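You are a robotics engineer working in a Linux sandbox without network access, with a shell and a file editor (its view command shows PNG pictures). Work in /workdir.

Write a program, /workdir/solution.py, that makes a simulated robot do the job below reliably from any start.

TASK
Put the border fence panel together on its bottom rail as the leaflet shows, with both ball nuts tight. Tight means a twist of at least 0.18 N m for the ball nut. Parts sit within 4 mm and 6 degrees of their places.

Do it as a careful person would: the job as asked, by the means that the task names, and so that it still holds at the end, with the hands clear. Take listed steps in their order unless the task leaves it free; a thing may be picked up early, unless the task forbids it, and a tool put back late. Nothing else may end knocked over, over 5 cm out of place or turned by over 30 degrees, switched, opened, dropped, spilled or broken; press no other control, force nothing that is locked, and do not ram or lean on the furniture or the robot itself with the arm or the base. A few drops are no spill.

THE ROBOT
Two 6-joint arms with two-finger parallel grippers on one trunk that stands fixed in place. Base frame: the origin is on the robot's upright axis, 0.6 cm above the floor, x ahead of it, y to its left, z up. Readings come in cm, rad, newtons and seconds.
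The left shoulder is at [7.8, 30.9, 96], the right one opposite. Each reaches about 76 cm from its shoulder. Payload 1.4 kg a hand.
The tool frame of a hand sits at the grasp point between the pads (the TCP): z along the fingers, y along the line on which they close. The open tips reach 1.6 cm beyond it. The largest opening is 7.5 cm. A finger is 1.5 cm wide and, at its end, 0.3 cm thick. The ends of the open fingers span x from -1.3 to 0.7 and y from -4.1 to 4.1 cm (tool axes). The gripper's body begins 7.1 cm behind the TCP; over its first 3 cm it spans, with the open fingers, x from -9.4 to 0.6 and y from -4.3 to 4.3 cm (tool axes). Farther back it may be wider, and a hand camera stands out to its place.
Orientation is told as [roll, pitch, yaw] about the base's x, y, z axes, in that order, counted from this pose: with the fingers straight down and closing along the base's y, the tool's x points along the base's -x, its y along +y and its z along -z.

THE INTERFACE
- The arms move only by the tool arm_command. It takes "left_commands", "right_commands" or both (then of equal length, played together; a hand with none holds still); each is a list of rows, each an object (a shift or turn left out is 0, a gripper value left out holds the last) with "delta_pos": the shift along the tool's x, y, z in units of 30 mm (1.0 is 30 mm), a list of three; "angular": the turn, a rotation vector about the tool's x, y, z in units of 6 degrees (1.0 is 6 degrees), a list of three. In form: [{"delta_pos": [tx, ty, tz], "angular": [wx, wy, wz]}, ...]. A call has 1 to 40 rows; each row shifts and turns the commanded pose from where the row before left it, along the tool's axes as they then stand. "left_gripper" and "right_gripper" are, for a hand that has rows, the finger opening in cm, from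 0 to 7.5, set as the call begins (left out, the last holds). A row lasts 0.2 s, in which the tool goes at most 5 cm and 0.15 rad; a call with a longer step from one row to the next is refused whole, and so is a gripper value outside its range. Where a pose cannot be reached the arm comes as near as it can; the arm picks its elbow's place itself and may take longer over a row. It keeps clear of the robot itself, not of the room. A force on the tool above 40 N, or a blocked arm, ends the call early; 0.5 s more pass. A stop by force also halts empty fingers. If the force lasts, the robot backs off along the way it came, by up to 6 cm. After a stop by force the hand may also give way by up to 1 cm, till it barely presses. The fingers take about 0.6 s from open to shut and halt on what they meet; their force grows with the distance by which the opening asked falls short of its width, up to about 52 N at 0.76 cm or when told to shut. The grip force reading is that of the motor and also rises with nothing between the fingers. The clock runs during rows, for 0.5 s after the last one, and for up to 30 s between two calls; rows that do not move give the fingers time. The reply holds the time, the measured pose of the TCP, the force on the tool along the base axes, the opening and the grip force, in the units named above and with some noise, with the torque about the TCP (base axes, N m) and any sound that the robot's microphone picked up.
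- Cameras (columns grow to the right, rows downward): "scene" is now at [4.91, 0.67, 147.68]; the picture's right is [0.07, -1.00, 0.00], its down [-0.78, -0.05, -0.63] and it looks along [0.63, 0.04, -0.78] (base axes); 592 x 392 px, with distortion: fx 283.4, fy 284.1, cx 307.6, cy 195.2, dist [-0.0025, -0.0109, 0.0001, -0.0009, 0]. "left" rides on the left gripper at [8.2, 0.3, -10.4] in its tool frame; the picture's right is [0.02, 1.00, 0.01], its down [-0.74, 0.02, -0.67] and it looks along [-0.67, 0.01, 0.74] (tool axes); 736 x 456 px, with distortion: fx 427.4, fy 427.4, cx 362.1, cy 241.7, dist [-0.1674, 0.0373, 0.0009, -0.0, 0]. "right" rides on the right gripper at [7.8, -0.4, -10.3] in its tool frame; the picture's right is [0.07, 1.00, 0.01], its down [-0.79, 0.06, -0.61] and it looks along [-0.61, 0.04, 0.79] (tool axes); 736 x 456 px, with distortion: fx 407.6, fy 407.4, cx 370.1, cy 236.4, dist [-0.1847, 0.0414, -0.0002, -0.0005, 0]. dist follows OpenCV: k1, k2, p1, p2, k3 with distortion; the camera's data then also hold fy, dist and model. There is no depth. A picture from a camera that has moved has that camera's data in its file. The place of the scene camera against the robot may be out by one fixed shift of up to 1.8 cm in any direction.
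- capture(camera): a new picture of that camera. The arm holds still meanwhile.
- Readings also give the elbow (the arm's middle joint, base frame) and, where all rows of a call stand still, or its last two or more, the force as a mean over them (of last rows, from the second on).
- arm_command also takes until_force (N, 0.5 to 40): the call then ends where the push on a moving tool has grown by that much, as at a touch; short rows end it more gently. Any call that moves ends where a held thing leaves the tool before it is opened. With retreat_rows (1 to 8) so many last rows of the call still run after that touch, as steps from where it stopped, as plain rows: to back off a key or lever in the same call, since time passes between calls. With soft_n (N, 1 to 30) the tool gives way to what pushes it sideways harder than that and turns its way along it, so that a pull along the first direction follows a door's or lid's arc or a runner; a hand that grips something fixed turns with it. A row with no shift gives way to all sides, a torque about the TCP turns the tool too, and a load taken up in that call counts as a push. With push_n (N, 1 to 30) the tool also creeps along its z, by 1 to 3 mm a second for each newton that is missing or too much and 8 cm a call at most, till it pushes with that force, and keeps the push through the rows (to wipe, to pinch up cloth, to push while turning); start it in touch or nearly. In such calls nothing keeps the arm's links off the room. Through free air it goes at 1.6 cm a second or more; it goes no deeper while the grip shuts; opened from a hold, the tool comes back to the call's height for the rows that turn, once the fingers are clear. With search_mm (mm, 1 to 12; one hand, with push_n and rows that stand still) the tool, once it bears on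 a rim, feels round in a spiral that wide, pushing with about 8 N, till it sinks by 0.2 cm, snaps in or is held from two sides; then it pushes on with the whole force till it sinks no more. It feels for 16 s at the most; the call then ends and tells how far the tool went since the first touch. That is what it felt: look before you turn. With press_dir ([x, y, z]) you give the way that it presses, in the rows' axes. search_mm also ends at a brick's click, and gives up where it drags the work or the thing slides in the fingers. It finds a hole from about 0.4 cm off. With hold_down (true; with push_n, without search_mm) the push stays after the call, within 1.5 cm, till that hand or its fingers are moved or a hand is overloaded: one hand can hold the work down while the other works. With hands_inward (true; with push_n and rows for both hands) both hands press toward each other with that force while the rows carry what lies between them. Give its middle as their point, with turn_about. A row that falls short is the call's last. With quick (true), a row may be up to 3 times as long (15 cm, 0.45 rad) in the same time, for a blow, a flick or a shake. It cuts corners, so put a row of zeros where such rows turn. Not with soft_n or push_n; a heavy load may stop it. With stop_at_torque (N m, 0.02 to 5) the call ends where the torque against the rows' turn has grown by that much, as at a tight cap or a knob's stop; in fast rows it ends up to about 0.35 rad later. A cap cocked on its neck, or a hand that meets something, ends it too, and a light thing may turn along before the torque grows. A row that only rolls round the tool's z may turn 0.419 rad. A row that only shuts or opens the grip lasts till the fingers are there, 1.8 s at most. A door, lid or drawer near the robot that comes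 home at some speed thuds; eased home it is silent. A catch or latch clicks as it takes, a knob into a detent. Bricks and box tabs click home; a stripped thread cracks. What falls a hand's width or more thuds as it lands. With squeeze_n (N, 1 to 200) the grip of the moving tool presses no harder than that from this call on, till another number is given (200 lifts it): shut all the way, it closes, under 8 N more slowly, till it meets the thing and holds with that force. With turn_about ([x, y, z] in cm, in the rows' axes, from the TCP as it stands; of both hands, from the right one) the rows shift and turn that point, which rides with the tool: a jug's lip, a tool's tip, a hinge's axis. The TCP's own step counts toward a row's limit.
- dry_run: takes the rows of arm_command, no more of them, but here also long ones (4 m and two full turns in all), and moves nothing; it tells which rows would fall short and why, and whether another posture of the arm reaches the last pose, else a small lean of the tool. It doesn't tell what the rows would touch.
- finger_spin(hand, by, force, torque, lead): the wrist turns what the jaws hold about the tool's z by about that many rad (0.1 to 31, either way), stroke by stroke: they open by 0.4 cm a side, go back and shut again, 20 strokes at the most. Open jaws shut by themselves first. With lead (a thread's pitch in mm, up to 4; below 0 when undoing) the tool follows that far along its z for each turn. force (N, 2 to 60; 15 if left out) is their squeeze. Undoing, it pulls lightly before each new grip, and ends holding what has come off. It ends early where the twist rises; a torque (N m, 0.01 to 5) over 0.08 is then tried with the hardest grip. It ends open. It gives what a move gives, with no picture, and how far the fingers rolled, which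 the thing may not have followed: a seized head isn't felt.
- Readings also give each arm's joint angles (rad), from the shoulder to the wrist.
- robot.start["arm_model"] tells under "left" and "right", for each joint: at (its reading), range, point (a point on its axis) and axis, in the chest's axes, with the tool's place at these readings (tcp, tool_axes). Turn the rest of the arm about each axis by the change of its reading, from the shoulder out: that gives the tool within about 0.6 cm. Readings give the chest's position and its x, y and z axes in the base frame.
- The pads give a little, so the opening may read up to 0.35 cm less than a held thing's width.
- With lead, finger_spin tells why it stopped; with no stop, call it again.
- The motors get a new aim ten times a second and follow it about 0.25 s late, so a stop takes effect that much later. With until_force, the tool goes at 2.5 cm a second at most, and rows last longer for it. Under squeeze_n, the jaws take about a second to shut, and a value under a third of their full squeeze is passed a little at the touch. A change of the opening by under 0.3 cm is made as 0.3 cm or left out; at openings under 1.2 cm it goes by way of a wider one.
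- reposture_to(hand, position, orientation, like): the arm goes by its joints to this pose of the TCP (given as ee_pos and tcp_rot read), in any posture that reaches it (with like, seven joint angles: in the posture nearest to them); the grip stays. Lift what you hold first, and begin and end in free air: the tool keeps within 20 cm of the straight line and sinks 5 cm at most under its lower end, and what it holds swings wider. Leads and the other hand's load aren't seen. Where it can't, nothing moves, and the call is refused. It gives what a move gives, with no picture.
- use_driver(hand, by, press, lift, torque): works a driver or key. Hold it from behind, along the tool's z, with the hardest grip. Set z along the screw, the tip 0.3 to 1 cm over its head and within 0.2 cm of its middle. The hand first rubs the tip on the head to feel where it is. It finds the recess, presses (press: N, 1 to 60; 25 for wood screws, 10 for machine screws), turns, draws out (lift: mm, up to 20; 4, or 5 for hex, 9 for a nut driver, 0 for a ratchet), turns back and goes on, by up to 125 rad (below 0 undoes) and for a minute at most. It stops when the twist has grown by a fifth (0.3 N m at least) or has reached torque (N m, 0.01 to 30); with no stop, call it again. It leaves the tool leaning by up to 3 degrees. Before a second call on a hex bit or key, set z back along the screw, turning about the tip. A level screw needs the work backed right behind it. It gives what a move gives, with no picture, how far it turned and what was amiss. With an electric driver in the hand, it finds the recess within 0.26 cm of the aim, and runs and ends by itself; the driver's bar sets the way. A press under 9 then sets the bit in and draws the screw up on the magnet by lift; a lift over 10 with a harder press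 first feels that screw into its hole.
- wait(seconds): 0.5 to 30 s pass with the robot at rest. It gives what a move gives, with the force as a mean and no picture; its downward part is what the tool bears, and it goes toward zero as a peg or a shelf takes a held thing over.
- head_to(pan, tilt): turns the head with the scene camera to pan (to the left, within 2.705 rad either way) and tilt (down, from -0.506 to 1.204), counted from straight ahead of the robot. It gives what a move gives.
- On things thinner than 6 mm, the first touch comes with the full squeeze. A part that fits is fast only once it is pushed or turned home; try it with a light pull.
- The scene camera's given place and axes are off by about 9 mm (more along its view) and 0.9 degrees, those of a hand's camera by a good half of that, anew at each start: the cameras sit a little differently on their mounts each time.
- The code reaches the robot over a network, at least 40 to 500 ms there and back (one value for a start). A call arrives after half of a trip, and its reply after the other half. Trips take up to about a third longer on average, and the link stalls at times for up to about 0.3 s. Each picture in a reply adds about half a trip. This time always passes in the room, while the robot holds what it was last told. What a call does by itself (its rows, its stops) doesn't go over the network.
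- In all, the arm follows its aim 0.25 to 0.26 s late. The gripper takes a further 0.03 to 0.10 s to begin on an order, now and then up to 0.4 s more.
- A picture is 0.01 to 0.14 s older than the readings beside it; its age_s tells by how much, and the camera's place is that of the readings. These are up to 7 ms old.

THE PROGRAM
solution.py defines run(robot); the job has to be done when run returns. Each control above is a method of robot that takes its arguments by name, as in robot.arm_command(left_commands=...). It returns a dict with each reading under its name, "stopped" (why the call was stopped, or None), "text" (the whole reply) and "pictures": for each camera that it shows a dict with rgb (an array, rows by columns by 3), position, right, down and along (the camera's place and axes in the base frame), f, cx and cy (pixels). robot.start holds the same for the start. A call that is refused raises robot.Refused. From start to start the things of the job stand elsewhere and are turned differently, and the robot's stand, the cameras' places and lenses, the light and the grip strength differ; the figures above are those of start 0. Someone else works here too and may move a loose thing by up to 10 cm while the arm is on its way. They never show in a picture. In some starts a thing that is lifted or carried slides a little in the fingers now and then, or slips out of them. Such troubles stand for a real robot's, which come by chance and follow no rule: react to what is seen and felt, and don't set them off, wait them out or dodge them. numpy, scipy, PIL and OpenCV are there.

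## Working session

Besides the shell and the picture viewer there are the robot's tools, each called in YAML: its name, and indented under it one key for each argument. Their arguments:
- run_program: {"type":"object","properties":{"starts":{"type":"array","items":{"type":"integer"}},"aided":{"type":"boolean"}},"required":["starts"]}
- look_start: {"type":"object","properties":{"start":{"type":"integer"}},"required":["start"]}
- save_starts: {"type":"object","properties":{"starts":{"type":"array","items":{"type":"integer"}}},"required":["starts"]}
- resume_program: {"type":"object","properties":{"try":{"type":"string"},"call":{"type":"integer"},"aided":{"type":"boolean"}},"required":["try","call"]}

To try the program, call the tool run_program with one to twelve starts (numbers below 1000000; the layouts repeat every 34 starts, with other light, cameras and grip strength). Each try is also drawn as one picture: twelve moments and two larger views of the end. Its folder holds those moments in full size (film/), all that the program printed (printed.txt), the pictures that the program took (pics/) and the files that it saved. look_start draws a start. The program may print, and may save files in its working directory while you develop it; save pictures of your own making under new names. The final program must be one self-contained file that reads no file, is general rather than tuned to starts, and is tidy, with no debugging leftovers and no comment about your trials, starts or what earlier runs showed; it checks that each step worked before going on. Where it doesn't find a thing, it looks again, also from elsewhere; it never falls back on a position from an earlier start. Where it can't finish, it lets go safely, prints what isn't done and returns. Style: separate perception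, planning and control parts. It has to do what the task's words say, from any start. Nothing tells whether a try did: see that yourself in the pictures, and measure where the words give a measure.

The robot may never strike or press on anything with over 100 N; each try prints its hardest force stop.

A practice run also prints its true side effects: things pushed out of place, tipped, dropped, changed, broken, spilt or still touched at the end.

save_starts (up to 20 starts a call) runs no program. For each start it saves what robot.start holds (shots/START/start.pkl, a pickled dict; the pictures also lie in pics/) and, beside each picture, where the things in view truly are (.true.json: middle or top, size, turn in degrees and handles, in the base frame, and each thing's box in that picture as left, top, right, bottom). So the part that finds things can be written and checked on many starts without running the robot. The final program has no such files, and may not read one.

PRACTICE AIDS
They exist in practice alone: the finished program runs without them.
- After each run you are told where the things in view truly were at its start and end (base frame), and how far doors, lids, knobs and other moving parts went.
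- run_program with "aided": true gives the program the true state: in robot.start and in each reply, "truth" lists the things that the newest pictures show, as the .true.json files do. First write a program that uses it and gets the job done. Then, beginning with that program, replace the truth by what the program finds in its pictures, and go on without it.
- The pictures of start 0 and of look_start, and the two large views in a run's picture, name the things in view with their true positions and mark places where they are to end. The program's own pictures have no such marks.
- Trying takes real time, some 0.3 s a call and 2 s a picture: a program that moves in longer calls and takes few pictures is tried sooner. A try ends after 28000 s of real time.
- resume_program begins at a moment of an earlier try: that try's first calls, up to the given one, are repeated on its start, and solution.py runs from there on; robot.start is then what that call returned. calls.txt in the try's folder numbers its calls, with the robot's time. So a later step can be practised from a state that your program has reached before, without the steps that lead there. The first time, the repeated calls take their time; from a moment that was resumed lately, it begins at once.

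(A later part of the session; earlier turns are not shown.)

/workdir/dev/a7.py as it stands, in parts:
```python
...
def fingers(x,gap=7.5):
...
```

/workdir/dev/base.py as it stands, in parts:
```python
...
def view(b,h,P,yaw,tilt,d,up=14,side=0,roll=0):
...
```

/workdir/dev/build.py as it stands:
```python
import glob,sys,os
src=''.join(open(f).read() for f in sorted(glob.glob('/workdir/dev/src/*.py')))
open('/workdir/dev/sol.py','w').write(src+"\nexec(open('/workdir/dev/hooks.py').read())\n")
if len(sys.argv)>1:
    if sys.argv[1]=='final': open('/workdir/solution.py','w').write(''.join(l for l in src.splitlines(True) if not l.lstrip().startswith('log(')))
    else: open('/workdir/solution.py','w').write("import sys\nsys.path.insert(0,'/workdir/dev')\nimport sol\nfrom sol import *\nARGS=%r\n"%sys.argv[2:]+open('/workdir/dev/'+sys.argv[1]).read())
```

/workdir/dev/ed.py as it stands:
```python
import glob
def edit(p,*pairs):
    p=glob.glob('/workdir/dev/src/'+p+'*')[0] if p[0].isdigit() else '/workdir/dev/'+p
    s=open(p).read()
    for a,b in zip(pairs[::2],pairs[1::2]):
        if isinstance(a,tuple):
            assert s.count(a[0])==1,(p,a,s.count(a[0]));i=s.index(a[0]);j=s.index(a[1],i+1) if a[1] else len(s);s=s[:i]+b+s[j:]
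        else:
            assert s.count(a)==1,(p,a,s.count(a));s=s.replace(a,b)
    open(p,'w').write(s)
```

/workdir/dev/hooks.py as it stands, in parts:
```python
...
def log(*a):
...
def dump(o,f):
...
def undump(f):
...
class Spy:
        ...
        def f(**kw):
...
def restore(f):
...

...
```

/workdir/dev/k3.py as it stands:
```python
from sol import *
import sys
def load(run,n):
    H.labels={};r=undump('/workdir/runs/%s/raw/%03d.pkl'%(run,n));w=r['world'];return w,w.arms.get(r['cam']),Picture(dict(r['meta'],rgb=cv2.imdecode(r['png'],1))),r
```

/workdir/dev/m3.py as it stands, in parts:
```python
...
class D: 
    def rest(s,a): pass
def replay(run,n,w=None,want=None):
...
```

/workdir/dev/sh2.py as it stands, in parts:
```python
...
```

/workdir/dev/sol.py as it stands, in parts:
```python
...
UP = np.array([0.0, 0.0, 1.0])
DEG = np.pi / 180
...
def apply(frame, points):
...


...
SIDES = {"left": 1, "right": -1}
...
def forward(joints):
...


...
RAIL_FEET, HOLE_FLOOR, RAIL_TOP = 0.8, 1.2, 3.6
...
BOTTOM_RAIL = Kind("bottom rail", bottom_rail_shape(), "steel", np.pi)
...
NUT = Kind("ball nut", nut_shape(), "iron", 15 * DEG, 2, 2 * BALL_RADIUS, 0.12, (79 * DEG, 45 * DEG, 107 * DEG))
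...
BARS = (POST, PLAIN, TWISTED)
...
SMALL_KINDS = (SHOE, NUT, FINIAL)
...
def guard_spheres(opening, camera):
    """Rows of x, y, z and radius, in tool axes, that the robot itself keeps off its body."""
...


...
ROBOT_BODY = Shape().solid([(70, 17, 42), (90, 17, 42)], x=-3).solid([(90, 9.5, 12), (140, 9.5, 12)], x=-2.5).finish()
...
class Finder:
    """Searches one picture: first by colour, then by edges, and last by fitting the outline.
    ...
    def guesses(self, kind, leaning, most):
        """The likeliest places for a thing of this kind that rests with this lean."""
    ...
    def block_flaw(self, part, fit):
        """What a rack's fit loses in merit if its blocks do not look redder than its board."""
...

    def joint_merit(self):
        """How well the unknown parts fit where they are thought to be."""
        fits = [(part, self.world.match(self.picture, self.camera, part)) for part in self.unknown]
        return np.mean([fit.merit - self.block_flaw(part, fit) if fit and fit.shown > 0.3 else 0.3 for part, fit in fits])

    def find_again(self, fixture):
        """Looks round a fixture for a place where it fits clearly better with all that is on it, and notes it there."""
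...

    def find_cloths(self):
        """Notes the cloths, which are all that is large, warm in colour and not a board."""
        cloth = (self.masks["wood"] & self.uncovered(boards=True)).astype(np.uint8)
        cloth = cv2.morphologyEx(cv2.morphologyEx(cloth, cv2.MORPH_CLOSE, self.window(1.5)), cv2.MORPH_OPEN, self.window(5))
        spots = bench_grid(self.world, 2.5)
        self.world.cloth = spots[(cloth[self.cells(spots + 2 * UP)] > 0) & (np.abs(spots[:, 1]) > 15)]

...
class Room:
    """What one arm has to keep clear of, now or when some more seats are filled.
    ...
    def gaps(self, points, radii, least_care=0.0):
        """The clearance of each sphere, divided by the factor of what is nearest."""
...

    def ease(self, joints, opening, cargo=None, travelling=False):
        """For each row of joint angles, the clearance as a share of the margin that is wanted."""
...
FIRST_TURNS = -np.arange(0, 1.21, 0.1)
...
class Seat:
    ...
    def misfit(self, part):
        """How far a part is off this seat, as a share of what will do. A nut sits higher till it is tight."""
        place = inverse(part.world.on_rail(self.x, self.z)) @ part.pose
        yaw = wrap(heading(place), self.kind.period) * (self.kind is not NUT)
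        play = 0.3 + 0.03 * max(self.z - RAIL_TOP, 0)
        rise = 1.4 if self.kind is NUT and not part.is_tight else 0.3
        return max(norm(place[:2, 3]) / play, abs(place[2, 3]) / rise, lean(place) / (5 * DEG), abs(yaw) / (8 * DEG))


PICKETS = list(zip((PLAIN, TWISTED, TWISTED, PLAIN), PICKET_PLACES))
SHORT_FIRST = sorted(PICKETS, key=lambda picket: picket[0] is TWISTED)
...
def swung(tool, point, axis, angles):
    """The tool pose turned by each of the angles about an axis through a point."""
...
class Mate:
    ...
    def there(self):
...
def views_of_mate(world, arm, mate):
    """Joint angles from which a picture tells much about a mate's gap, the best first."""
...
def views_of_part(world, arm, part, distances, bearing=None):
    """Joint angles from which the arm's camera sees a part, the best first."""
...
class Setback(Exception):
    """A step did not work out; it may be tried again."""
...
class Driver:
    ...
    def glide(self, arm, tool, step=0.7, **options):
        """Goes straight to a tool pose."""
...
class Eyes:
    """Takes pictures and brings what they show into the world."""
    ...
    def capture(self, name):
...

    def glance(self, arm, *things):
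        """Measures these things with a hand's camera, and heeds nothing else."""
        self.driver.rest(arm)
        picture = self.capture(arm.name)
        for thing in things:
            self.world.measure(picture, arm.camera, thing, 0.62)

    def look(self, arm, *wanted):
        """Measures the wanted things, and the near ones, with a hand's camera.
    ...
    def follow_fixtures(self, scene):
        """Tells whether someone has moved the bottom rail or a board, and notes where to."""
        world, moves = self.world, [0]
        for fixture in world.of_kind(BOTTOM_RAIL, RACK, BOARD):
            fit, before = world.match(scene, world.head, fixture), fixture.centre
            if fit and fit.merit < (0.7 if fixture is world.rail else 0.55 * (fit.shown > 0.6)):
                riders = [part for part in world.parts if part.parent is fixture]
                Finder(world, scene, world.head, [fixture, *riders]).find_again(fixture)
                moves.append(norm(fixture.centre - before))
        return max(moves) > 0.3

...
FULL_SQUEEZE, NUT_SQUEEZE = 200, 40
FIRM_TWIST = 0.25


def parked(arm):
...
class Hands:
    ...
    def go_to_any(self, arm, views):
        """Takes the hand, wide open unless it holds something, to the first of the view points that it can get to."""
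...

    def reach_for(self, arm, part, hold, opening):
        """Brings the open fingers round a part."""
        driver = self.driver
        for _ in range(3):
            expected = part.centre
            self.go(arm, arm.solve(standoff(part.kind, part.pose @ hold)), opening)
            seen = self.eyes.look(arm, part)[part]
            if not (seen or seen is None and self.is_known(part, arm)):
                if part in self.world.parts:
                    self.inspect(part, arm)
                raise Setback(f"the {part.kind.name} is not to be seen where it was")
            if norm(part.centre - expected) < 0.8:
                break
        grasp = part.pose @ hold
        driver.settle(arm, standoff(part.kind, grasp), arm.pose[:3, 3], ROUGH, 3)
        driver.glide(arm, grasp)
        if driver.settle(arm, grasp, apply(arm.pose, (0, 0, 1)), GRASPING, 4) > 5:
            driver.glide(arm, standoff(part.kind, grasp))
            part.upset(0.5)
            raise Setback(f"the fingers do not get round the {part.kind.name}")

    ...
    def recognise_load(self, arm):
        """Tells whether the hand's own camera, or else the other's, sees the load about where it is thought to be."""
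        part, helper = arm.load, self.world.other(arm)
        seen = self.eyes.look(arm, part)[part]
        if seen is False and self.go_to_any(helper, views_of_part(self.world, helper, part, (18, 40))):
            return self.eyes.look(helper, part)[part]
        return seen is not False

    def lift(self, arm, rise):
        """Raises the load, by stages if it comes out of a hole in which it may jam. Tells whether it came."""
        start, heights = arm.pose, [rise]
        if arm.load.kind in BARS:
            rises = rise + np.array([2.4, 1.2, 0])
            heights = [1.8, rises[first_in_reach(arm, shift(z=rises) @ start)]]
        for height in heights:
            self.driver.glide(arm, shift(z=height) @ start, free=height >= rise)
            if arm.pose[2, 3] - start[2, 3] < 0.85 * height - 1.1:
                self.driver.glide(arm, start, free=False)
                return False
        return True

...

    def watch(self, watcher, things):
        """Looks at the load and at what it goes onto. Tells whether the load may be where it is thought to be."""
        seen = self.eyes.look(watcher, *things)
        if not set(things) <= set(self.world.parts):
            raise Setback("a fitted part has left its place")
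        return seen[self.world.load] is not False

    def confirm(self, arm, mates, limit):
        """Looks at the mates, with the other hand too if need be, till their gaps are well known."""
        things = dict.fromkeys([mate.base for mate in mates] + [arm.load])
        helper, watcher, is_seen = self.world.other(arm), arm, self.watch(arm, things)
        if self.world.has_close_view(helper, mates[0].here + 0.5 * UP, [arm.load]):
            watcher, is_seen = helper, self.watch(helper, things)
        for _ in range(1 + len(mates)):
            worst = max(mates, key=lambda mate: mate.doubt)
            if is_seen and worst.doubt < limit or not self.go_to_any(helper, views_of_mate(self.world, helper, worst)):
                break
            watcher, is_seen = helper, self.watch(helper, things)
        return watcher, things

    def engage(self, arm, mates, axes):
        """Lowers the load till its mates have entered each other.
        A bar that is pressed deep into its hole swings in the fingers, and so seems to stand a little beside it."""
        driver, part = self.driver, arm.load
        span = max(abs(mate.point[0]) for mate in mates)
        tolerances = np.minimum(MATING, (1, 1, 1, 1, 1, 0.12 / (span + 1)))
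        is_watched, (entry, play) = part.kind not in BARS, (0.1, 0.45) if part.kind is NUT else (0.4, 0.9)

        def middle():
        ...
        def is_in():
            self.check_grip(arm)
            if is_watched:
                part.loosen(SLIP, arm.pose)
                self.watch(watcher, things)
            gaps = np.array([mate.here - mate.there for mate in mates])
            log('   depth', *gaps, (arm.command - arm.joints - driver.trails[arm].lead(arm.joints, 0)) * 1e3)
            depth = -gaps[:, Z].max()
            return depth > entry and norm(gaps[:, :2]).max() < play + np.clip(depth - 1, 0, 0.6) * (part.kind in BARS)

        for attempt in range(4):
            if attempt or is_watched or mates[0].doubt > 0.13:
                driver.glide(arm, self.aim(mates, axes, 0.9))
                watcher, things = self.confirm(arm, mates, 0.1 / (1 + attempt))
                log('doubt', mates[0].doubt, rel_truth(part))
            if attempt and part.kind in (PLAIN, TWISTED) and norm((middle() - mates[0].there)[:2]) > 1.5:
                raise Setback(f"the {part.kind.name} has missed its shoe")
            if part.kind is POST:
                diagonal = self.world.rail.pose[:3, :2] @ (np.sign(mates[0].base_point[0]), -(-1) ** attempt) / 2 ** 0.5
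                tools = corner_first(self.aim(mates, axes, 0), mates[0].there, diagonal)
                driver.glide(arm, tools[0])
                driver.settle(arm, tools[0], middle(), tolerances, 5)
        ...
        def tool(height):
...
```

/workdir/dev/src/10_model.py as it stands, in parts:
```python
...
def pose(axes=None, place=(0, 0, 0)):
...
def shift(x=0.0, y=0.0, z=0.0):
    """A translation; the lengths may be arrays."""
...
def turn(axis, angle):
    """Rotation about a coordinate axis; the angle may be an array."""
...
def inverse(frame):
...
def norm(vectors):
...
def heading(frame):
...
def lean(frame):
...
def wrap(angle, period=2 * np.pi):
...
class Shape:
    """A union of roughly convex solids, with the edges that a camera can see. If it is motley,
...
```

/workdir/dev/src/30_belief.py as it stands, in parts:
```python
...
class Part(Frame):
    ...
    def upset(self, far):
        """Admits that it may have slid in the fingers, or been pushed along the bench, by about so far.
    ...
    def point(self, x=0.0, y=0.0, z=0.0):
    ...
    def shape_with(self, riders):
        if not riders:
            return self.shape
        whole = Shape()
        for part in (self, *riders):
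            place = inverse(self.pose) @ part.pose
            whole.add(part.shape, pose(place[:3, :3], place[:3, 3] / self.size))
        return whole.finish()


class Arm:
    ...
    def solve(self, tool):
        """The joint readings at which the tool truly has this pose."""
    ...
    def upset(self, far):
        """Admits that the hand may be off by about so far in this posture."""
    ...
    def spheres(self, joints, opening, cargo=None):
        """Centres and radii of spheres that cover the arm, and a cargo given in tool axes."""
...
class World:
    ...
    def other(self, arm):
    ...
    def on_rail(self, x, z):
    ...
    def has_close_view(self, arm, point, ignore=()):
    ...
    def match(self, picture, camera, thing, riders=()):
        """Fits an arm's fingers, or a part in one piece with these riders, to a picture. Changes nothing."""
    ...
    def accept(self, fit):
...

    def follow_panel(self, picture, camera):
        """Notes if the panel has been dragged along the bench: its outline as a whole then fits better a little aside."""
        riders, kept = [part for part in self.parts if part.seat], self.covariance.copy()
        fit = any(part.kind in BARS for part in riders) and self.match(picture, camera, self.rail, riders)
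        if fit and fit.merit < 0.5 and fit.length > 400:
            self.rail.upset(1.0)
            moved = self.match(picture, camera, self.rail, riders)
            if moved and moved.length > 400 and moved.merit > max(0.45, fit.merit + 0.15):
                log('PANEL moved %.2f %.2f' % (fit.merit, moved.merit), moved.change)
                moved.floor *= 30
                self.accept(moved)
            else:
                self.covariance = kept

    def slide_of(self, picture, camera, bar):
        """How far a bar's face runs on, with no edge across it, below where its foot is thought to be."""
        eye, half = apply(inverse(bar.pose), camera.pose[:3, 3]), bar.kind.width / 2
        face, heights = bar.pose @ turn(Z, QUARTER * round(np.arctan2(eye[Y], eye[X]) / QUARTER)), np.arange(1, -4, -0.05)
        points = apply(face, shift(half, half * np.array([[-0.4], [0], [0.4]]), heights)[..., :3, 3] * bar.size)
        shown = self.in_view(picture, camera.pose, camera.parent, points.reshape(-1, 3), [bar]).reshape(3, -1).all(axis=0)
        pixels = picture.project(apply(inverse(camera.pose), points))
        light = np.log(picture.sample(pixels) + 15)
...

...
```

```bash
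cd /workdir/dev; export OMP_NUM_THREADS=1; python3 sh2.py 2 900 048_start27:101o 048_start27:121o; ./R 048_start27 429 484 | cut -c1-170
```

```text
[429 815] MOVE ball nut right [ 24.12 -48.04  75.39] cost 0.4 hold [-0.32 -0.    2.8 ] tilt 53 open 4.7 -14.0
[432 824]    settle 0 0.91 [ 0.01 -0.22 -0.04] -> [ 0.01 -0.22 -0.04] F [ 0.69 -0.13  0.89]
[432 824] pic 102 right d0.02/0.19 nu:0.99/0 fi:0.81/1 nu:0.97/3
[433 827]    settle 0 0.98 [ 0.04  0.12 -0.02] -> [ 0.04  0.12 -0.02] F [-1.1  0.1  2.5]
[438 833] pic 103 right d0.04/0.17 nu:0.96/0 fi:0.81/3 nu:0.97/1
[438 833] MOVE ball nut right [ 24.08 -47.99  78.67] cost 0.2 hold [-0.21  0.    2.86] tilt 53 open 4.1 -14.0
[443 849] pic 104 right d0.16/0.19 po:0.95/6 nu:0.83/0 ba:0.73/4 pu:0.86/7 tw:0.81/6 pl:0.86/2
[446 855] pic 105 left d0.06/0.16 !po:0.60/3 nu:0.90/0 pu:0.78/18 tw:0.78/2 pl:0.72/0 tw:0.90/1
[449 859] doubt 0.032503787515145426 no truth
[449 859] pic 106 left d0.03/0.14 bo:0.96/1 po:0.87/2 nu:0.88/1 pu:0.81/3 tw:0.79/0 !sh:0.34/2 pl:0.81/1 pl:0.89/1 tw:0.79/1 po:0.90/7 sh:0.95/1
[451 862]    settle 2 0.39 [ 0.14  0.07 -0.22] -> [-0.    0.02  0.05] F [-3.5 -2.  -1.3]
[453 863]    depth [0.37 0.49 0.08] [ 1.01 20.12 12.31 21.52 -8.74  1.25]
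[453 863] pic 107 left d0.05/0.07 bo:0.98/1 po:0.79/18 nu:0.80/1 !pu:0.63/19 tw:0.78/7 !sh:0.36/2 pl:0.87/8 pl:0.93/5 tw:0.83/3 po:0.79/19 sh:0.89/1
[455 869]    depth [0.17 0.26 0.04] [  0.25   8.12  19.65  31.23 -22.09   7.67]
[455 869] pic 108 left d0.02/0.07 bo:0.97/1 po:0.92/8 nu:0.81/0 pu:0.81/1 tw:0.76/1 !sh:0.35/3 pl:0.88/1 pl:0.93/2 tw:0.78/3 po:0.92/5 sh:0.84/1
[458 872] pic 109 right d0.03/0.27 po:0.80/1 nu:0.88/2 ba:0.92/16 pu:0.84/9 tw:0.83/5 pl:0.88/1
[461 875] pic 110 left d0.06/0.14 bo:0.95/1 po:0.76/7 nu:0.92/8 pu:0.83/6 tw:0.77/3 !sh:0.63/3 pl:0.97/0 !sh:0.21/2 pl:0.96/1 tw:0.88/0 po:0.95/1
[464 880] doubt 0.15393680809281765 no truth
[464 880] pic 111 left d0.09/0.14 bo:0.90/4 po:0.80/9 nu:0.75/1 pu:0.70/1 tw:0.84/0 !pl:0.68/0
[469 885]    settle 5 1.63 [0.48 0.04 0.07] -> [0.05 0.15 0.09] F [-3.7 -2.  -3.3]
[471 887]    depth [-0.03  0.15  0.03] [-3.07 28.   10.77 -6.43  7.99 -6.87]
[471 887] pic 112 left d0.01/0.08 bo:0.96/1 po:0.72/2 nu:0.77/0 !pu:0.67/2 tw:0.81/1 pl:0.72/1
[473 893]    depth [-0.05  0.14  0.06] [  0.69   8.1   22.5   18.35 -25.39   9.79]
[473 893] pic 113 left d0.00/0.08 bo:0.94/1 po:0.83/1 nu:0.76/0 !pu:0.63/1 tw:0.84/1 !pl:0.64/0
[476 895] pic 114 right d0.05/0.28 po:0.80/3 nu:0.89/0 ba:0.88/0 pu:0.76/10 !tw:0.68/7 pl:0.84/0
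[479 901] pic 115 left d0.09/0.16 bo:0.77/2 po:0.87/3 nu:0.93/1 ba:0.82/8 pu:0.83/15 !tw:0.63/1 pl:0.87/0 sh:0.95/1 tw:0.79/2
[482 905] doubt 0.02928387359750856 no truth
[482 905] pic 116 left d0.04/0.13 po:0.96/1 nu:0.93/1 ba:0.81/2 pu:0.85/6 tw:0.75/0 pl:0.89/0
```

View /workdir/tmp/a.png

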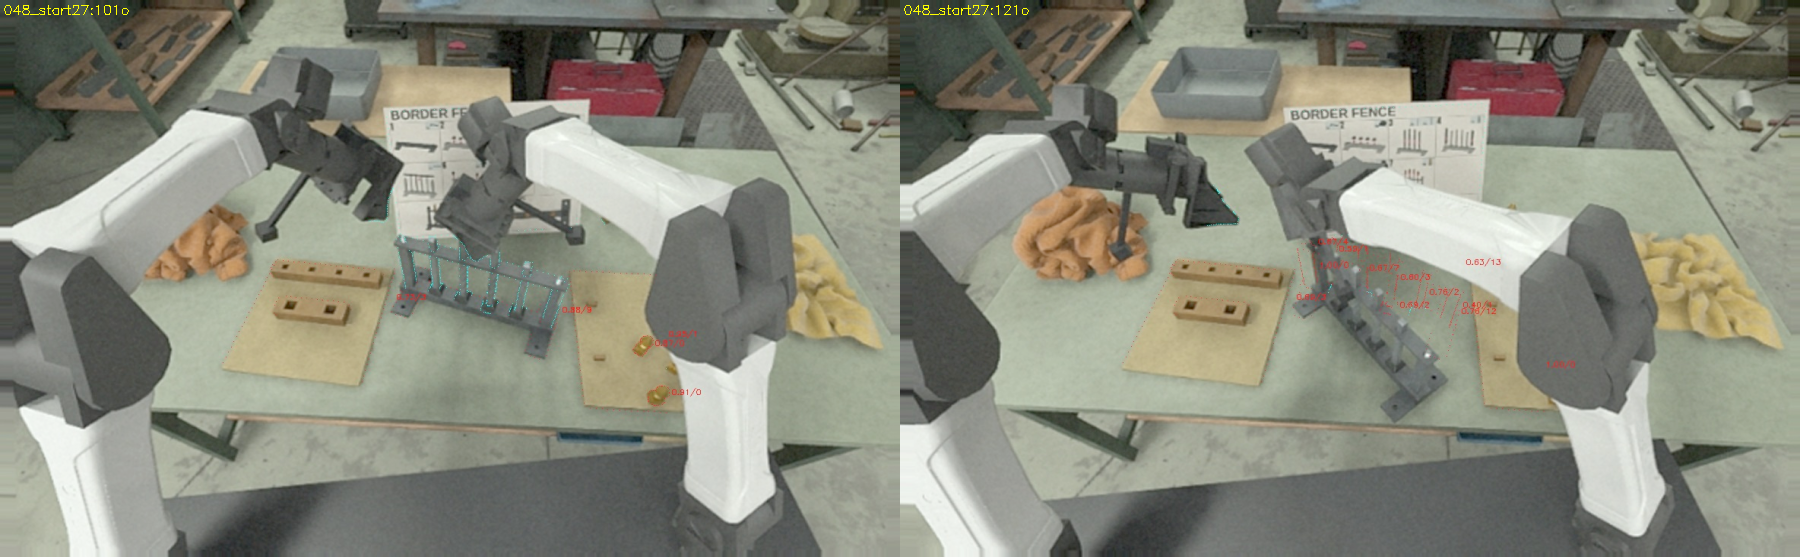

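```bash
cd /workdir/dev; export OMP_NUM_THREADS=1; python3 - <<'E'
from k3 import *
w,a,pic,r=load('048_start27',118);nut=w.load;a=nut.parent
q=a.solve(swung(a.pose,nut.point(),UP,FIRST_TURNS));room=Room(w,a,[nut],False);print(room.ease(q,a.opening))
c,rad=a.spheres(q,a.opening);g=room.gaps(c.reshape(-1,3),np.tile(rad,len(q))).reshape(len(q),-1);print(g[:,-1])
E
```

```text
[ 1.65  0.62 -0.37 -0.9  -0.67  0.28  1.3   2.22  3.04  3.24  3.15  3.07  3.  ]
[ 2.4   0.91 -0.54 -1.31 -0.98  0.41  1.89  3.24  4.43  5.6   6.73  7.79  8.76]
```

```bash
cd /workdir/dev; export OMP_NUM_THREADS=1; python3 - <<'E'
from ed import edit
edit('52','for swing in FIRST_TURNS[6::6]]','for swing in FIRST_TURNS[:0:-6 if rough else -2]]')
E
python3 build.py; grep -B2 -A3 "pic 114 " ../runs/048_start30/log.txt | cut -c1-200; python3 - <<'E'
from k3 import *
w,a,pic,r=load('048_start27',121)
riders=[p for p in w.parts if p.parent is w.rail];f=Finder(w,pic,w.head,[w.rail,*riders]);start=w.rail.local
print(w.match(pic,w.head,w.rail).merit,f.joint_merit(),w.match(pic,w.head,w.rail,riders).merit)
w.rail.upset(.8)
for g in f.guesses(BOTTOM_RAIL,0,5):
    off=(g.place-w.table.pose@start)[:2,3];w.rail.local=shift(*off)@start@turn(Z,wrap(heading(g.place)-heading(start),np.pi))
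    print(off,wrap(heading(g.place)-heading(start),np.pi),f.joint_merit(),w.match(pic,w.head,w.rail,riders).merit)
E
```

```text
[506 1006]    settle 1 0.37 [-0.13  0.23 -0.29] -> [ 0.01 -0.   -0.06] F [1.8 0.3 0.7]
[508 1008]    depth [-0.07 -0.07 -0.44] [ 1.03 22.    4.96 -3.64 -3.42  3.59]
[508 1008] pic 114 right d0.12/0.11 po:0.66/12 nu:0.76/0 !pu:0.74/20 pl:0.81/4
[514 1018] PUT ball nut (-14.0, np.float64(0.53)) no truth
[514 1018] pic 115 right d0.05/0.32 nu:0.89/5 pu:0.83/2 po:0.97/4 pl:0.93/1 tw:0.98/3 tw:0.98/4
[514 1018] CHECKPOINT  real 1499s
0.2975946388903429 0.23858984327538113 0.196155118013568
[-6.43  2.35] -0.552551435368088 0.575761063191606 0.7856728930072844
[-32.03  45.73] -1.4719218667356588 0.42520666699072834 0.34121847867707905
[28.42 75.59] 1.536337453520801 0.29999999999999993 0.4343623618370252
[-34.16 -55.25] 0.24744856463191178 0.34119114172129356 0.28168938146465494
[-29.18 -23.25] 0.24744856463191178 0.3494404501180722 0.3650029296116007
```

```bash
cd /workdir/dev; export OMP_NUM_THREADS=1; python3 - <<'E'
from ed import edit
edit('30','''        whole = Shape()
''','''        whole = Shape(self.shape.is_motley)
''',('''    def follow_panel(self''','''    def slide_of(self'''),'''    def follow_panel(self, picture, camera):
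        """Notes if the panel has been dragged along the bench, when its outline as a whole fits better a little aside.
        Tells whether it may be where it is now thought to be."""
        riders, kept = [part for part in self.parts if part.seat], self.covariance.copy()
        fit = any(part.kind in BARS for part in riders) and self.match(picture, camera, self.rail, riders)
        if not fit or fit.length < 400 or fit.merit > 0.42:
            return True
        self.rail.upset(1.0)
        moved = self.match(picture, camera, self.rail, riders)
        if moved and moved.length > 400 and moved.merit > 0.55 and norm(moved.change[:2]) + 14 * abs(moved.change[5]) > 0.4:
            log('PANEL moved %.2f %.2f' % (fit.merit, moved.merit), moved.change)
            moved.floor *= 100
            self.accept(moved)
            return True
        self.covariance = kept
        return False

''')
edit('40',('''    def joint_merit(self''','''    def find_cloths('''),'''    def find_again(self, fixture, riders):
        """Looks round a fixture for a place where it fits clearly better with all that is on it, and notes it there."""
        world, start, kept = self.world, fixture.local, self.world.covariance.copy()

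        def merit_at(place):
            fixture.local = place
            fit = world.match(self.picture, self.camera, fixture, riders)
            return fit.merit - self.block_flaw(fixture, fit) if fit and fit.shown > 0.3 else 0.3

        best, least = start, max(0.6, merit_at(start) + 0.15)
        fixture.upset(0.8)
        for guess in self.guesses(fixture.kind, 0, 5):
            offset = (guess.place - world.table.pose @ start)[:2, 3]
            place = shift(*offset) @ start @ turn(Z, wrap(heading(guess.place) - heading(start), np.pi))
            merit = merit_at(place) if norm(offset) < 13 else 0
            if merit > least:
                least, best = merit, place
        fixture.local = best
        fit = best is not start and world.match(self.picture, self.camera, fixture, riders)
        world.covariance = kept
        if fit:
            fixture.upset(4)
            world.accept(fit)

''')
edit('65','''.find_again(fixture)''','''.find_again(fixture, riders)''',
'''        picture = self.capture(arm.name)
        for thing in things:
''','''        picture = self.picture_by(arm)
        for thing in things:
''','''    def glance(self, arm, *things):
        """Measures these things with a hand's camera, and heeds nothing else."""
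        self.driver.rest(arm)
''','''    def picture_by(self, arm):
        """A picture by a hand at rest, with the panel's place brought up to date."""
        self.driver.rest(arm)
        picture = self.capture(arm.name)
        if not self.world.follow_panel(picture, arm.camera) and self.follow_fixtures(self.capture("scene")):
            self.world.follow_panel(picture, arm.camera)
        return picture

    def glance(self, arm, *things):
        """Measures these things with a hand's camera, and heeds nothing else."""
''','''        self.driver.rest(arm)
        world, picture, fits, seen = self.world, self.capture(arm.name), {}, {}
''','''        world, picture, fits, seen = self.world, self.picture_by(arm), {}, {}
''')
edit('70','''    def reach_for(self, arm, part, hold, opening):''','''    def look_at(self, arm, part, *bases):
        """Tells whether a part is seen, or None if it is out of view. A small part must not have turned over."""
        axis = part.pose[:3, Z]
        seen = self.eyes.look(arm, *bases, part)[part]
        if part.kind in SMALL_KINDS and part.pose[:3, Z] @ axis < SAME_WAY:
            raise Setback(f"the {part.kind.name} points another way")
        return seen

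    def reach_for(self, arm, part, hold, opening):''',
'''            seen = self.eyes.look(arm, part)[part]
            if not (seen or''','''            seen = self.look_at(arm, part)
            if not (seen or''',
('''        """Tells whether the hand's own camera, or else''','''    def lift('''),'''        """Tells whether the load is seen in the fingers. In doubt, the other hand has the last word."""
        part, axis, helper = arm.load, arm.load.pose[:3, Z], self.world.other(arm)
        seen = self.eyes.look(arm, part)[part]
        is_doubtful = seen is False or part.pose[:3, Z] @ axis < SAME_WAY
        if is_doubtful and self.go_to_any(helper, views_of_part(self.world, helper, part, (18, 40))):
            return self.eyes.look(helper, part)[part] or seen
        return seen is not False

''',
'''        seen = self.eyes.look(watcher, *things)
        if not set(things) <= set(self.world.parts):
            raise Setback("a fitted part has left its place")
        return seen[self.world.load] is not False
''','''        seen = self.look_at(watcher, self.world.load, *bases)
        if not set(bases) <= set(self.world.parts):
            raise Setback("a fitted part has left its place")
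        return seen is not False
''','def watch(self, watcher, things):','def watch(self, watcher, bases):',
('''        things = dict.fromkeys([mate.base''','''    def engage('''),'''        bases = [mate.base for mate in mates]
        helper, watcher, is_seen = self.world.other(arm), arm, self.watch(arm, bases)
        if self.world.has_close_view(helper, mates[0].here + 0.5 * UP, [arm.load]):
            watcher, is_seen = helper, self.watch(helper, bases)
        for _ in range(1 + len(mates)):
            worst = max(mates, key=lambda mate: mate.doubt)
            if is_seen and worst.doubt < limit or not self.go_to_any(helper, views_of_mate(self.world, helper, worst)):
                break
            watcher, is_seen = helper, self.watch(helper, bases)
        return watcher, bases

''','''                self.watch(watcher, things)''','''                self.watch(watcher, bases)''','watcher, things = self.confirm','watcher, bases = self.confirm',
'''        self.eyes.look(arm, part)
        driver.glide(arm, tool(0.6))''','''        self.look_at(arm, part)
        driver.glide(arm, tool(0.6))''','''FIRM_TWIST = 0.25
''','''FIRM_TWIST = 0.25
SAME_WAY = np.cos(18 * DEG)
''')
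edit('52',('''        """How far a part is off this seat''','''PICKETS = list'''),'''        """How far a part is off this seat, as a share of what will do. A nut sits higher and rocks till it is tight."""
        place = inverse(part.world.on_rail(self.x, self.z)) @ part.pose
        yaw = wrap(heading(place), self.kind.period) * (self.kind is not NUT)
        is_slack = self.kind is NUT and not part.is_tight
        play, rise, slant = (1.2, 1.5, 12) if is_slack else (0.3 + 0.03 * max(self.z - RAIL_TOP, 0), 0.3, 5)
        return max(norm(place[:2, 3]) / play, abs(place[2, 3]) / rise, lean(place) / (slant * DEG), abs(yaw) / (8 * DEG))


''')
E
python3 build.py; python3 m3.py 048_start23 'nut!' 15 96 97 101 103 105 163 166 172 176 177; python3 - <<'E'
from m3 import *
w,r,s=replay('048_start27',120);print(w.rail.centre)
w,a,pic,r=load('048_start27',121);e=Eyes(None,w,D());print(e.follow_fixtures(pic),w.rail.centre,heading(w.rail.pose))
_,_,p2,_=load('048_start27',120);print(w.follow_panel(p2,w.arms['left'].camera))
E
for s in 23 33 30 32; do grep "robot's body" ../runs/048_start$s/log.txt | cut -c1-200 | head -4; done
```

```text
15 right 6.4s [([19.6, -40.2, 76.4], 78, 0, 2, 0), ([13.3, -52.8, 76.2], 58, -1, 2, '0.95/4')] []
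96 right 3.1s [([19.5, -40.5, 76.4], 78, 0, 2, 0), ([13.1, -53.1, 76.1], 58, 0, 2, '0.98/6')] []
97 right 3.3s [([19.5, -40.5, 76.4], 78, 0, 2, 0), ([13.1, -53.6, 79.5], 64, -5, 2, '0.85/1')] []
101 right 3.0s [([19.5, -40.5, 76.4], 78, 0, 2, 0), ([12.6, -52.5, 79.7], 57, 4, 2, '0.95/3')] []
103 left 1.9s [([19.5, -40.5, 76.4], 78, 0, 2, '0.91/2'), ([41.7, 1.2, 96.8], 40, 0, 2, '0.76/8')] []
105 left 1.2s [([19.5, -40.5, 76.4], 78, 0, 2, '0.99/0'), ([41.7, 1.4, 95.7], 41, 0, 2, '0.98/6')] []
163 left 2.5s [([37.8, 1.9, 75.9], 2, 0, 2, '0.76/1')] []
166 left 1.9s [([37.8, 2.0, 76.0], 0, 0, 2, '0.74/3')] []
172 left 2.9s [([37.8, 1.8, 75.9], 3, 0, 2, '0.79/1')] []
176 right 3.4s [([38.4, 2.4, 76.2], 78, 0, 2, '0.76/1')] []
177 right 3.3s [([38.3, 2.3, 79.6], 103, -1, 2, '0.85/1')] []
[48.15 -8.43 74.83]
True [41.49 -5.74 74.83] -2.5709544051006916
True
[555 1114] !! arm_command None right hand out of reach, approached as far as the arm can: row 6 (row 6: the arm would meet the robot's body; short by 0.5 cm and 0.0 rad)
[556 1115] !! arm_command None right hand out of reach, approached as far as the arm can: row 1 (row 1: the arm would meet the robot's body; short by 0.9 cm and 0.017 rad)
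[557 1116] !! arm_command None right hand out of reach, approached as far as the arm can: row 1 (row 1: the arm would meet the robot's body; short by 1.0 cm and 0.017 rad)
[558 1117] !! arm_command None right hand out of reach, approached as far as the arm can: row 1 (row 1: the arm would meet the robot's body; short by 1.2 cm and 0.035 rad)
[127 330] !! arm_command None left hand out of reach, approached as far as the arm can: row 7 (row 7: the arm would meet the robot's body; short by 0.3 cm and 0.017 rad)
[129 337] !! arm_command None left hand out of reach, approached as far as the arm can: row 1 (row 1: the arm would meet the robot's body; short by 0.3 cm and 0.017 rad)
[181 411] !! arm_command None left hand out of reach, approached as far as the arm can: row 23 (row 23: the arm would meet the robot's body; short by 0.2 cm and 0.052 rad)
[182 412] !! arm_command None left hand out of reach, approached as far as the arm can: row 1 (row 1: the arm would meet the robot's body; short by 0.6 cm and 0.052 rad)
```

```bash
cd /workdir/dev; export OMP_NUM_THREADS=1; cat > n4.py <<'E'
from sol import *
import glob,re,sys
for d in sorted(sum((glob.glob('/workdir/runs/%s_*'%r) for r in sys.argv[1:]),[])):
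    if not os.path.exists(d+'/log.txt'): continue
    calls=[int(l[1:].split()[0]) for l in open(d+'/log.txt') if "robot's body" in l]
    if not calls: continue
    w=restore(sorted(glob.glob(d+'/ck_*'))[0]).world;J={int(l.split()[0]):l.split() for l in open(d+'/joints.txt')}
    for c in [c for c in calls if c-1 not in calls][:5]:
        l=J[c];a=w.arms[l[2]];q=np.array(l[5:11],float);op=float(l[4]);T=a.nominal_foot@forward(q)
        sp,(low,high)=guard_spheres(op,a.camera.local),ROBOT_BODY.boxes[0];ce=apply(T,sp[:,:3]);g=norm(np.maximum(low-ce,ce-high).clip(min=0))-sp[:,3]
        print(d[14:],c,l[2][0],op,q,'tcp',T[:3,3].round(1),'z',T[:3,2],'x',T[:3,0],g.round(1))
E
python3 n4.py 046 047 048; ./R 048_start23 548 566 | cut -c1-150
```

```text
046_start13 148 l 3.85 [ 0.34 -0.1   1.06  0.55 -0.06  1.35] tcp [22.5 39.4 81.2] z [ 0.08 -0.04 -1.  ] x [-0.53  0.85 -0.07] [ 7.3  2.9  6.1  1.6 11.2  6.1  8.2  4.1]
048_start23 555 r 4.3 [-0.91  0.61  0.57  0.88  0.15  0.37] tcp [ 19.7 -41.   78.4] z [-0.17  0.46 -0.87] x [-0.21  0.85  0.49] [ 6.6  3.   5.5  1.2 10.6  7.8  9.6  2.3]
048_start23 566 r 5.0 [-0.84  0.67  0.55  0.87  0.13  0.2 ] tcp [ 19.5 -40.5  77.3] z [-0.24  0.45 -0.86] x [-0.41  0.75  0.51] [ 7.   3.4  5.8  1.5 11.   8.5 10.1  0.9]
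048_start23 577 r 4.3 [-0.89  0.65  0.55  0.91  0.15  0.29] tcp [ 19.5 -40.8  78.2] z [-0.2   0.49 -0.85] x [-0.28  0.8   0.53] [ 6.6  3.1  5.4  1.3 10.6  8.  10.   1.8]
048_start30 181 l 4.4 [-0.77  0.19  0.84  0.14  0.45 -0.86] tcp [31.6 11.2 81. ] z [ 0.56  0.07 -0.83] x [-0.81 -0.17 -0.56] [11.1 12.1  9.2 10.2 16.1 17.1  8.8  1. ]
048_start33 127 l 4.51 [ 0.57  0.15  1.12 -0.12 -0.67  0.75] tcp [31.3 37.  78.8] z [ 0.61 -0.34 -0.72] x [-0.7   0.19 -0.69] [11.8  9.6 10.1  7.9 16.2 14.   5.4  1.1]
048_start33 129 l 4.51 [ 0.57  0.15  1.12 -0.12 -0.67  0.75] tcp [31.3 37.  78.8] z [ 0.61 -0.34 -0.72] x [-0.7   0.19 -0.69] [11.8  9.6 10.1  7.9 16.2 14.   5.4  1.1]
[548 1095]    settle 5 6.31 [-0.08 -0.6  -0.91] -> [-0.19 -0.62 -0.42] F [1.4 2.6 5.9]
[549 1098] SETBACK the fingers do not get round the ball nut
[550 1098] MOVE ball nut right [ 19.52 -40.48  76.39] cost 6.8 hold [-0.32  0.39  2.68] tilt 104 open 4.3 [ 24.13 -51.45  75.98]
[553 1108] pic 128 right d0.05/0.11 bo:1.00/0 nu:1.00/3 fi:0.91/4 fi:0.94/3
[554 1112]    settle 1 0.82 [-0.15  0.74  0.07] -> [0.01 0.17 0.07] F [ 2.7 -2.7 -3.1]
[555 1114] !! arm_command None right hand out of reach, approached as far as the arm can: row 6 (row 6: the arm would meet the robot's body; short by 
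[556 1115] !! arm_command None right hand out of reach, approached as far as the arm can: row 1 (row 1: the arm would meet the robot's body; short by 
[557 1116] !! arm_command None right hand out of reach, approached as far as the arm can: row 1 (row 1: the arm would meet the robot's body; short by 
[558 1117] !! arm_command None right hand out of reach, approached as far as the arm can: row 1 (row 1: the arm would meet the robot's body; short by 
[559 1118] !! arm_command None right hand out of reach, approached as far as the arm can: row 1 (row 1: the arm would meet the robot's body; short by 
[560 1118] !! arm_command None right hand out of reach, approached as far as the arm can: row 1 (row 1: the arm would meet the robot's body; short by 
[560 1118]    settle 5 13.25 [-0.43  0.49 -1.6 ] -> [-0.43  0.48 -1.6 ] F [ 0.  -0.8  3.6]
[561 1120] SETBACK the fingers do not get round the ball nut
[562 1120] MOVE ball nut right [ 19.68 -39.88  76.37] cost 4.2 hold [-0.36  0.12  2.68] tilt 107 open 5.0 [ 55.53 -45.13  75.03]
[565 1129]    settle 0 0.51 [-0.01  0.12 -0.  ] -> [-0.01  0.12 -0.  ] F [-1.85  1.56  0.63]
[565 1129] pic 130 right d0.04/0.10 bo:1.00/3 nu:0.97/3 fi:1.00/0
[566 1134] !! arm_command None right hand out of reach, approached as far as the arm can: row 8 (row 8: the arm would meet the robot's body; short by 
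```

```bash
cd /workdir/dev; export OMP_NUM_THREADS=1; cat > n5.py <<'E'
from sol import *
import glob,re,sys
data=[]
for d in sorted(glob.glob('/workdir/runs/0[234]*')):
    if not os.path.exists(d+'/log.txt') or not os.path.exists(d+'/joints.txt'): continue
    calls=[int(l[1:].split()[0]) for l in open(d+'/log.txt') if "robot's body" in l]
    try: w=undump(sorted(glob.glob(d+'/raw/*'))[-1])['world'];cams={n:a.camera.local for n,a in w.arms.items()}
    except Exception as e: continue
    for l in open(d+'/joints.txt'):
        l=l.split()
        try: q=np.array(l[5:11],float);op=float(l[4]);T=shift(6,30*SIDES[l[2]],96)@forward(q)
        except Exception: continue
        if T[0,3]>42 or T[2,3]>100: continue
        sp,(low,high)=guard_spheres(op,cams[l[2]]),ROBOT_BODY.boxes[0];ce=apply(T,sp[:,:3]);g=norm(np.maximum(low-ce,ce-high).clip(min=0))-sp[:,3]
        if g.min()<3 or int(l[0]) in calls: data.append((d[14:],int(l[0]),l[2],op,q,T,cams[l[2]],int(l[0]) in calls,g,ce[g.argmin()]))
pickle.dump(data,open('/workdir/tmp/guard.pkl','wb'))
last=None
for d in data:
    if (d[7] or d[8].min()<1.3) and (last is None or last[0]!=d[0] or last[7]!=d[7] or norm(last[4]-d[4])>.15):
        print(d[0],d[1],'REF' if d[7] else 'ok ',d[3],d[8].argmin(),d[9].round(1),d[8].round(1));last=d
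E
python3 n5.py
```

```text
024_start8 180 ok  4.5 7 [17.5 27.3 89.2] [11.6  9.3  9.5  7.2 16.9 14.6 11.4 -0.2]
024_start8 185 ok  4.5 7 [18.1 27.  85.4] [12.2  9.9 10.   7.7 17.5 15.2 10.1  0.4]
024_start8 192 ok  2.8 7 [17.7 27.1 88.5] [11.5  9.9  9.3  7.8 17.2 14.9 11.2 -0. ]
036_start2 714 ok  4.89 7 [ 17.7 -44.5  86.3] [13.9 12.3 12.1 10.2 18.6 17.4 10.3  0.8]
036_start8 478 ok  4.38 7 [18.3  3.4 85.1] [ 7.5 11.2  6.   9.7 11.4 15.2  7.3  0.6]
038_start1 122 ok  4.48 0 [19.7 40.8 84.1] [1.1 6.9 1.4 7.2 2.3 8.  4.4 5.3]
038_start3 57 ok  4.21 7 [18.6  6.1 85.9] [10.6 12.3  8.6 10.3 15.6 17.4  9.5  0.9]
038_start47 44 ok  7.5 7 [18.2  7.4 92.5] [ 4.7 12.2  3.4 10.9  9.5 14.6 11.8  1.2]
038_start47 136 ok  0.0 3 [19.4 36.9 88.8] [5.4 1.9 4.3 0.8 9.5 4.1 7.4 3.5]
038_start47 139 ok  0.0 3 [19.7 37.1 84.6] [5.7 2.2 4.7 1.1 9.8 4.5 4.8 3.2]
040_start47 134 ok  3.84 3 [19.  41.1 88.5] [ 5.7  2.1  4.4  0.4 10.2  6.3  6.7  5.7]
040_start47 152 ok  1.24 2 [18.8 39.  87.5] [0.5 4.4 0.2 4.2 2.7 7.5 5.6 0.3]
042_start14 279 ok  4.26 3 [18.8 42.1 86.3] [6.1 1.3 5.4 0.2 9.4 4.5 5.  6.5]
042_start14 282 ok  4.26 3 [19.7 40.6 82.5] [ 6.9  2.3  5.9  1.1 10.3  5.4  2.8  5.2]
042_start17 292 ok  7.5 2 [ 18.2 -38.1  92.7] [ 2.   9.   0.4  7.8  7.2 11.6  9.9  5. ]
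042_start17 863 ok  3.45 3 [19.7 28.7 88.6] [6.2 1.4 5.9 1.1 8.5 2.5 7.5 3.3]
042_start17 866 ok  3.45 3 [19.7 27.9 83.2] [6.2 1.5 5.9 1.1 8.5 2.5 3.8 3.3]
042_start19 89 ok  4.56 0 [18.7 42.7 88.4] [0.2 6.1 0.6 6.4 2.8 8.  7.2 5.9]
042_start19 93 REF 4.56 0 [18.6 43.1 87. ] [0.1 6.1 0.4 6.3 3.  8.1 6.1 5.8]
042_start19 99 ok  4.56 0 [18.5 42.9 88. ] [-0.   5.9  0.4  6.2  2.8  7.9  6.8  5.7]
042_start19 104 ok  4.56 3 [19.5 39.7 82.9] [7.2 1.4 6.7 0.9 9.1 3.2 5.2 6. ]
042_start20 706 REF 4.38 7 [18.2  4.7 80.2] [ 7.1 10.4  5.8  9.  10.9 14.2  3.6  0.5]
042_start20 707 ok  4.38 7 [18.2  4.7 80.2] [ 7.1 10.4  5.7  9.  10.8 14.2  3.5  0.5]
042_start47 136 ok  3.84 3 [18.8 39.7 87.5] [ 5.7  1.7  4.3  0.2 10.   5.5  6.4  5.1]
042_start47 141 ok  3.84 3 [19.1 39.1 83.6] [ 6.1  2.   4.6  0.5 10.3  5.7  4.   4.6]
042_start47 146 ok  3.84 3 [18.6 39.6 87.4] [5.6 1.5 4.2 0.  9.8 5.1 6.2 5.1]
042_start47 148 ok  3.84 3 [19.2 37.5 87.2] [ 6.2  2.   4.8  0.6 10.3  5.4  6.5  3. ]
042_start47 152 ok  3.84 3 [19.2 37.4 83.3] [ 6.3  2.   4.9  0.6 10.3  5.4  4.1  3. ]
042_start47 160 ok  0.0 3 [19.8 37.8 86.6] [ 5.8  2.6  4.5  1.2 10.4  5.5  6.3  3.1]
042_start47 162 ok  4.25 3 [19.  37.3 91.1] [ 6.5  1.9  5.1  0.5 10.4  5.5  9.8  4.4]
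042_start47 176 REF 4.56 3 [19.3 37.8 88.5] [ 6.7  2.3  5.1  0.7 10.9  6.5  8.   3.2]
042_start47 181 ok  4.56 3 [18.5 37.  87.5] [ 6.1  1.3  4.7 -0.1  9.9  5.   6.5  2.7]
042_start47 186 ok  4.56 3 [19.  37.  83.4] [ 6.6  1.8  5.1  0.4 10.4  5.6  4.1  2.7]
042_start47 187 REF 4.56 3 [19.  36.9 83.3] [ 6.5  1.8  5.1  0.4 10.4  5.6  4.1  2.5]
042_start47 194 ok  3.88 3 [18.6 37.1 87.4] [ 5.7  1.3  4.4 -0.   9.6  4.6  6.6  2.8]
042_start47 198 ok  3.88 3 [18.9 37.1 82.8] [ 6.   1.6  4.7  0.3 10.   5.   4.1  2.8]
042_start47 201 ok  2.85 3 [19.1 37.4 86.3] [5.4 1.9 4.  0.5 9.8 4.9 6.  2.7]
042_start47 607 ok  4.4 7 [ 18.2 -25.2  88.9] [ 8.6  6.6  6.6  4.6 13.6 11.6 12.7  0.5]
044_start35 112 ok  4.49 0 [19.8 39.5 88.5] [1.2 7.  1.5 7.3 1.8 7.7 7.2 5.2]
044_start35 116 ok  4.49 0 [19.8 40.8 84.2] [1.2 7.  1.5 7.3 2.4 8.1 4.5 5.1]
044_start38 112 ok  4.21 5 [18.5 18.2 87. ] [ 7.2  2.2  8.3  3.3  6.2  0.9  6.9 12.6]
044_start38 115 ok  4.21 5 [18.6 18.4 82.7] [ 7.3  2.3  8.4  3.4  6.3  1.   4.7 12.6]
046_start13 148 REF 3.85 3 [20.2 37.6 88.3] [ 7.3  2.9  6.1  1.6 11.2  6.1  8.2  4.1]
046_start13 150 ok  3.85 3 [19.1 37.6 87.3] [ 6.2  1.9  4.8  0.5 10.3  5.5  6.9  2.9]
046_start13 152 ok  3.85 3 [19.  37.4 82.9] [ 6.   1.8  4.6  0.4 10.1  5.3  4.2  2.7]
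046_start13 159 ok  2.86 3 [19.1 37.6 86.4] [5.3 1.9 3.9 0.5 9.9 5.  5.8 2.4]
046_start13 682 ok  4.16 7 [ 18.2 -24.1  91.1] [ 9.   6.7  7.   4.7 13.9 11.5 12.8  0.7]
046_start13 924 ok  3.67 7 [ 18.6 -22.8  89.7] [ 8.7  4.2  7.7  3.2 12.3  7.   8.8  0.9]
046_start13 929 ok  2.08 7 [ 18.9 -23.9  84.1] [ 8.7  5.1  7.7  4.1 12.6  7.3  5.8  1.2]
046_start13 931 ok  2.08 7 [ 18.8 -23.8  87.4] [ 8.6  5.1  7.6  4.1 12.6  7.3  7.6  1.1]
046_start53 89 ok  4.55 2 [17.8 46.2 87.5] [ 2.6  7.3  1.1  6.4  7.6 11.1  9.   6.1]
046_start53 92 ok  4.55 2 [17.9 45.4 83.1] [ 2.   6.9  0.6  6.1  6.9 10.5  6.8  4.9]
046_start53 902 ok  3.3 7 [18.5 13.8 88.1] [13.4 11.1 11.5  9.2 18.6 15.7 11.8  0.8]
046_start55 140 ok  4.4 7 [18.8  7.3 88.5] [12.4  9.7 10.3  7.6 17.7 14.9 12.6  1.1]
047_start39 63 ok  4.41 7 [19.  26.8 88.3] [13.  13.9 10.8 11.7 18.5 19.4 12.9  1.3]
047_start48 112 ok  4.28 3 [19.7 41.3 86.8] [ 7.   2.3  6.   1.1 10.5  5.6  5.7  6.9]
047_start51 256 ok  7.49 7 [18.8 -2.3 86.8] [ 4.  10.   2.   8.7  9.8 13.3  7.9  1.1]
047_start51 569 ok  4.64 7 [ 18.8 -12.   87.7] [11.4  7.2  9.9  5.7 15.5 11.4  9.2  1.1]
047_start51 901 ok  3.46 3 [19.7 28.6 88.4] [6.2 1.4 5.9 1.1 8.4 2.5 7.3 3.9]
047_start51 904 ok  3.46 3 [19.7 27.9 83. ] [6.2 1.4 5.9 1.1 8.4 2.5 3.8 3.9]
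047_start69 109 ok  4.49 0 [19.9 39.9 88.4] [1.3 7.1 1.6 7.4 2.1 8.  7.3 4.8]
047_start69 112 ok  4.49 0 [19.8 40.7 84.2] [1.2 7.  1.5 7.3 2.4 8.1 4.4 4.6]
047_start69 550 ok  4.94 7 [18.8 -4.  87.1] [10.2 13.5  8.4 11.6 15.  18.1 10.4  1.1]
047_start71 673 ok  4.61 7 [18.4 -7.7 85.7] [11.8 12.7  9.9 10.7 16.9 17.6  9.3  0.7]
048_start22 160 ok  4.54 7 [18.9 29.6 87.4] [10.1  5.6  8.5  4.  14.2  9.7  8.8  1.2]
048_start22 164 ok  2.86 7 [18.6 29.6 90.8] [ 9.1  5.9  7.5  4.3 13.9  9.4  9.7  1. ]
048_start22 408 ok  3.81 7 [18.9 12.8 88. ] [12.5  8.7 11.   7.2 16.9 12.5 10.5  1.2]
048_start22 488 ok  4.38 7 [18.9  7.4 88.1] [14.5 11.8 12.5  9.8 19.5 16.8 12.3  1.2]
048_start23 427 ok  5.0 3 [ 14.  -47.6  87.4] [ 7.   2.5  6.1  1.  10.5  6.8  5.3  4.8]
048_start23 430 ok  5.0 3 [ 15.  -47.   86.4] [6.8 1.7 6.2 0.5 9.6 5.7 4.7 5.8]
048_start23 543 ok  4.3 7 [ 18.5 -38.3  91.6] [ 7.   3.8  5.7  1.9 11.3  8.9 10.2  1.1]
048_start23 555 REF 4.3 3 [ 18.4 -45.7  84.3] [ 6.6  3.   5.5  1.2 10.6  7.8  9.6  2.3]
048_start23 566 REF 5.0 7 [ 18.3 -39.4  91.4] [ 7.   3.4  5.8  1.5 11.   8.5 10.1  0.8]
048_start23 591 ok  4.32 7 [ 18.8 -39.2  91.5] [ 6.8  3.4  5.6  1.6 10.8  8.2 10.5  1.3]
048_start26 768 ok  3.6 7 [ 14.9 -46.2  91.3] [ 8.9 10.2  6.6  8.2 14.3 15.7 10.8  0.8]
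048_start26 771 ok  3.6 7 [ 15.7 -46.   85.9] [ 9.7 10.9  7.4  8.9 15.1 16.4  8.6  0.6]
048_start26 774 ok  1.99 7 [ 15.7 -45.9  89.5] [ 9.8 10.7  7.5  8.6 15.1 16.4 10.3  0.5]
048_start30 82 ok  3.54 3 [19.2 32.1 88.3] [5.9 1.1 5.5 0.6 8.3 2.4 7.1 2.5]
048_start30 85 ok  3.54 3 [19.5 31.6 83.9] [6.2 1.3 5.7 0.9 8.6 2.7 4.2 2.7]
048_start30 89 ok  2.64 3 [19.8 31.7 87.3] [5.6 1.6 5.1 1.2 8.5 2.6 6.5 2.5]
048_start30 181 REF 4.4 7 [18.7  9.6 85.5] [11.1 12.1  9.2 10.2 16.1 17.1  8.8  1. ]
048_start32 433 ok  4.27 7 [ 19.  -36.7  86.1] [14.2 14.1 12.2 12.1 19.2 19.2 11.1  1.3]
048_start32 478 ok  4.91 1 [ 16.2 -47.4  87.2] [ 7.4  1.2  8.   2.3  8.4  2.4  6.4 12.3]
048_start32 482 ok  4.91 1 [ 17.  -46.9  82.7] [ 7.   1.1  7.8  2.6  7.5  1.5  3.1 12.1]
048_start32 486 ok  3.21 5 [ 12.3 -46.9  85. ] [ 6.   1.7  6.9  3.1  7.3  1.3  4.8 12.6]
048_start33 127 REF 4.51 7 [18.7 43.  81.1] [11.8  9.6 10.1  7.9 16.2 14.   5.4  1.1]
048_start33 140 ok  4.51 7 [18.6 36.6 83.2] [11.7  8.7  9.9  7.  16.2 13.2  7.   0.9]
```

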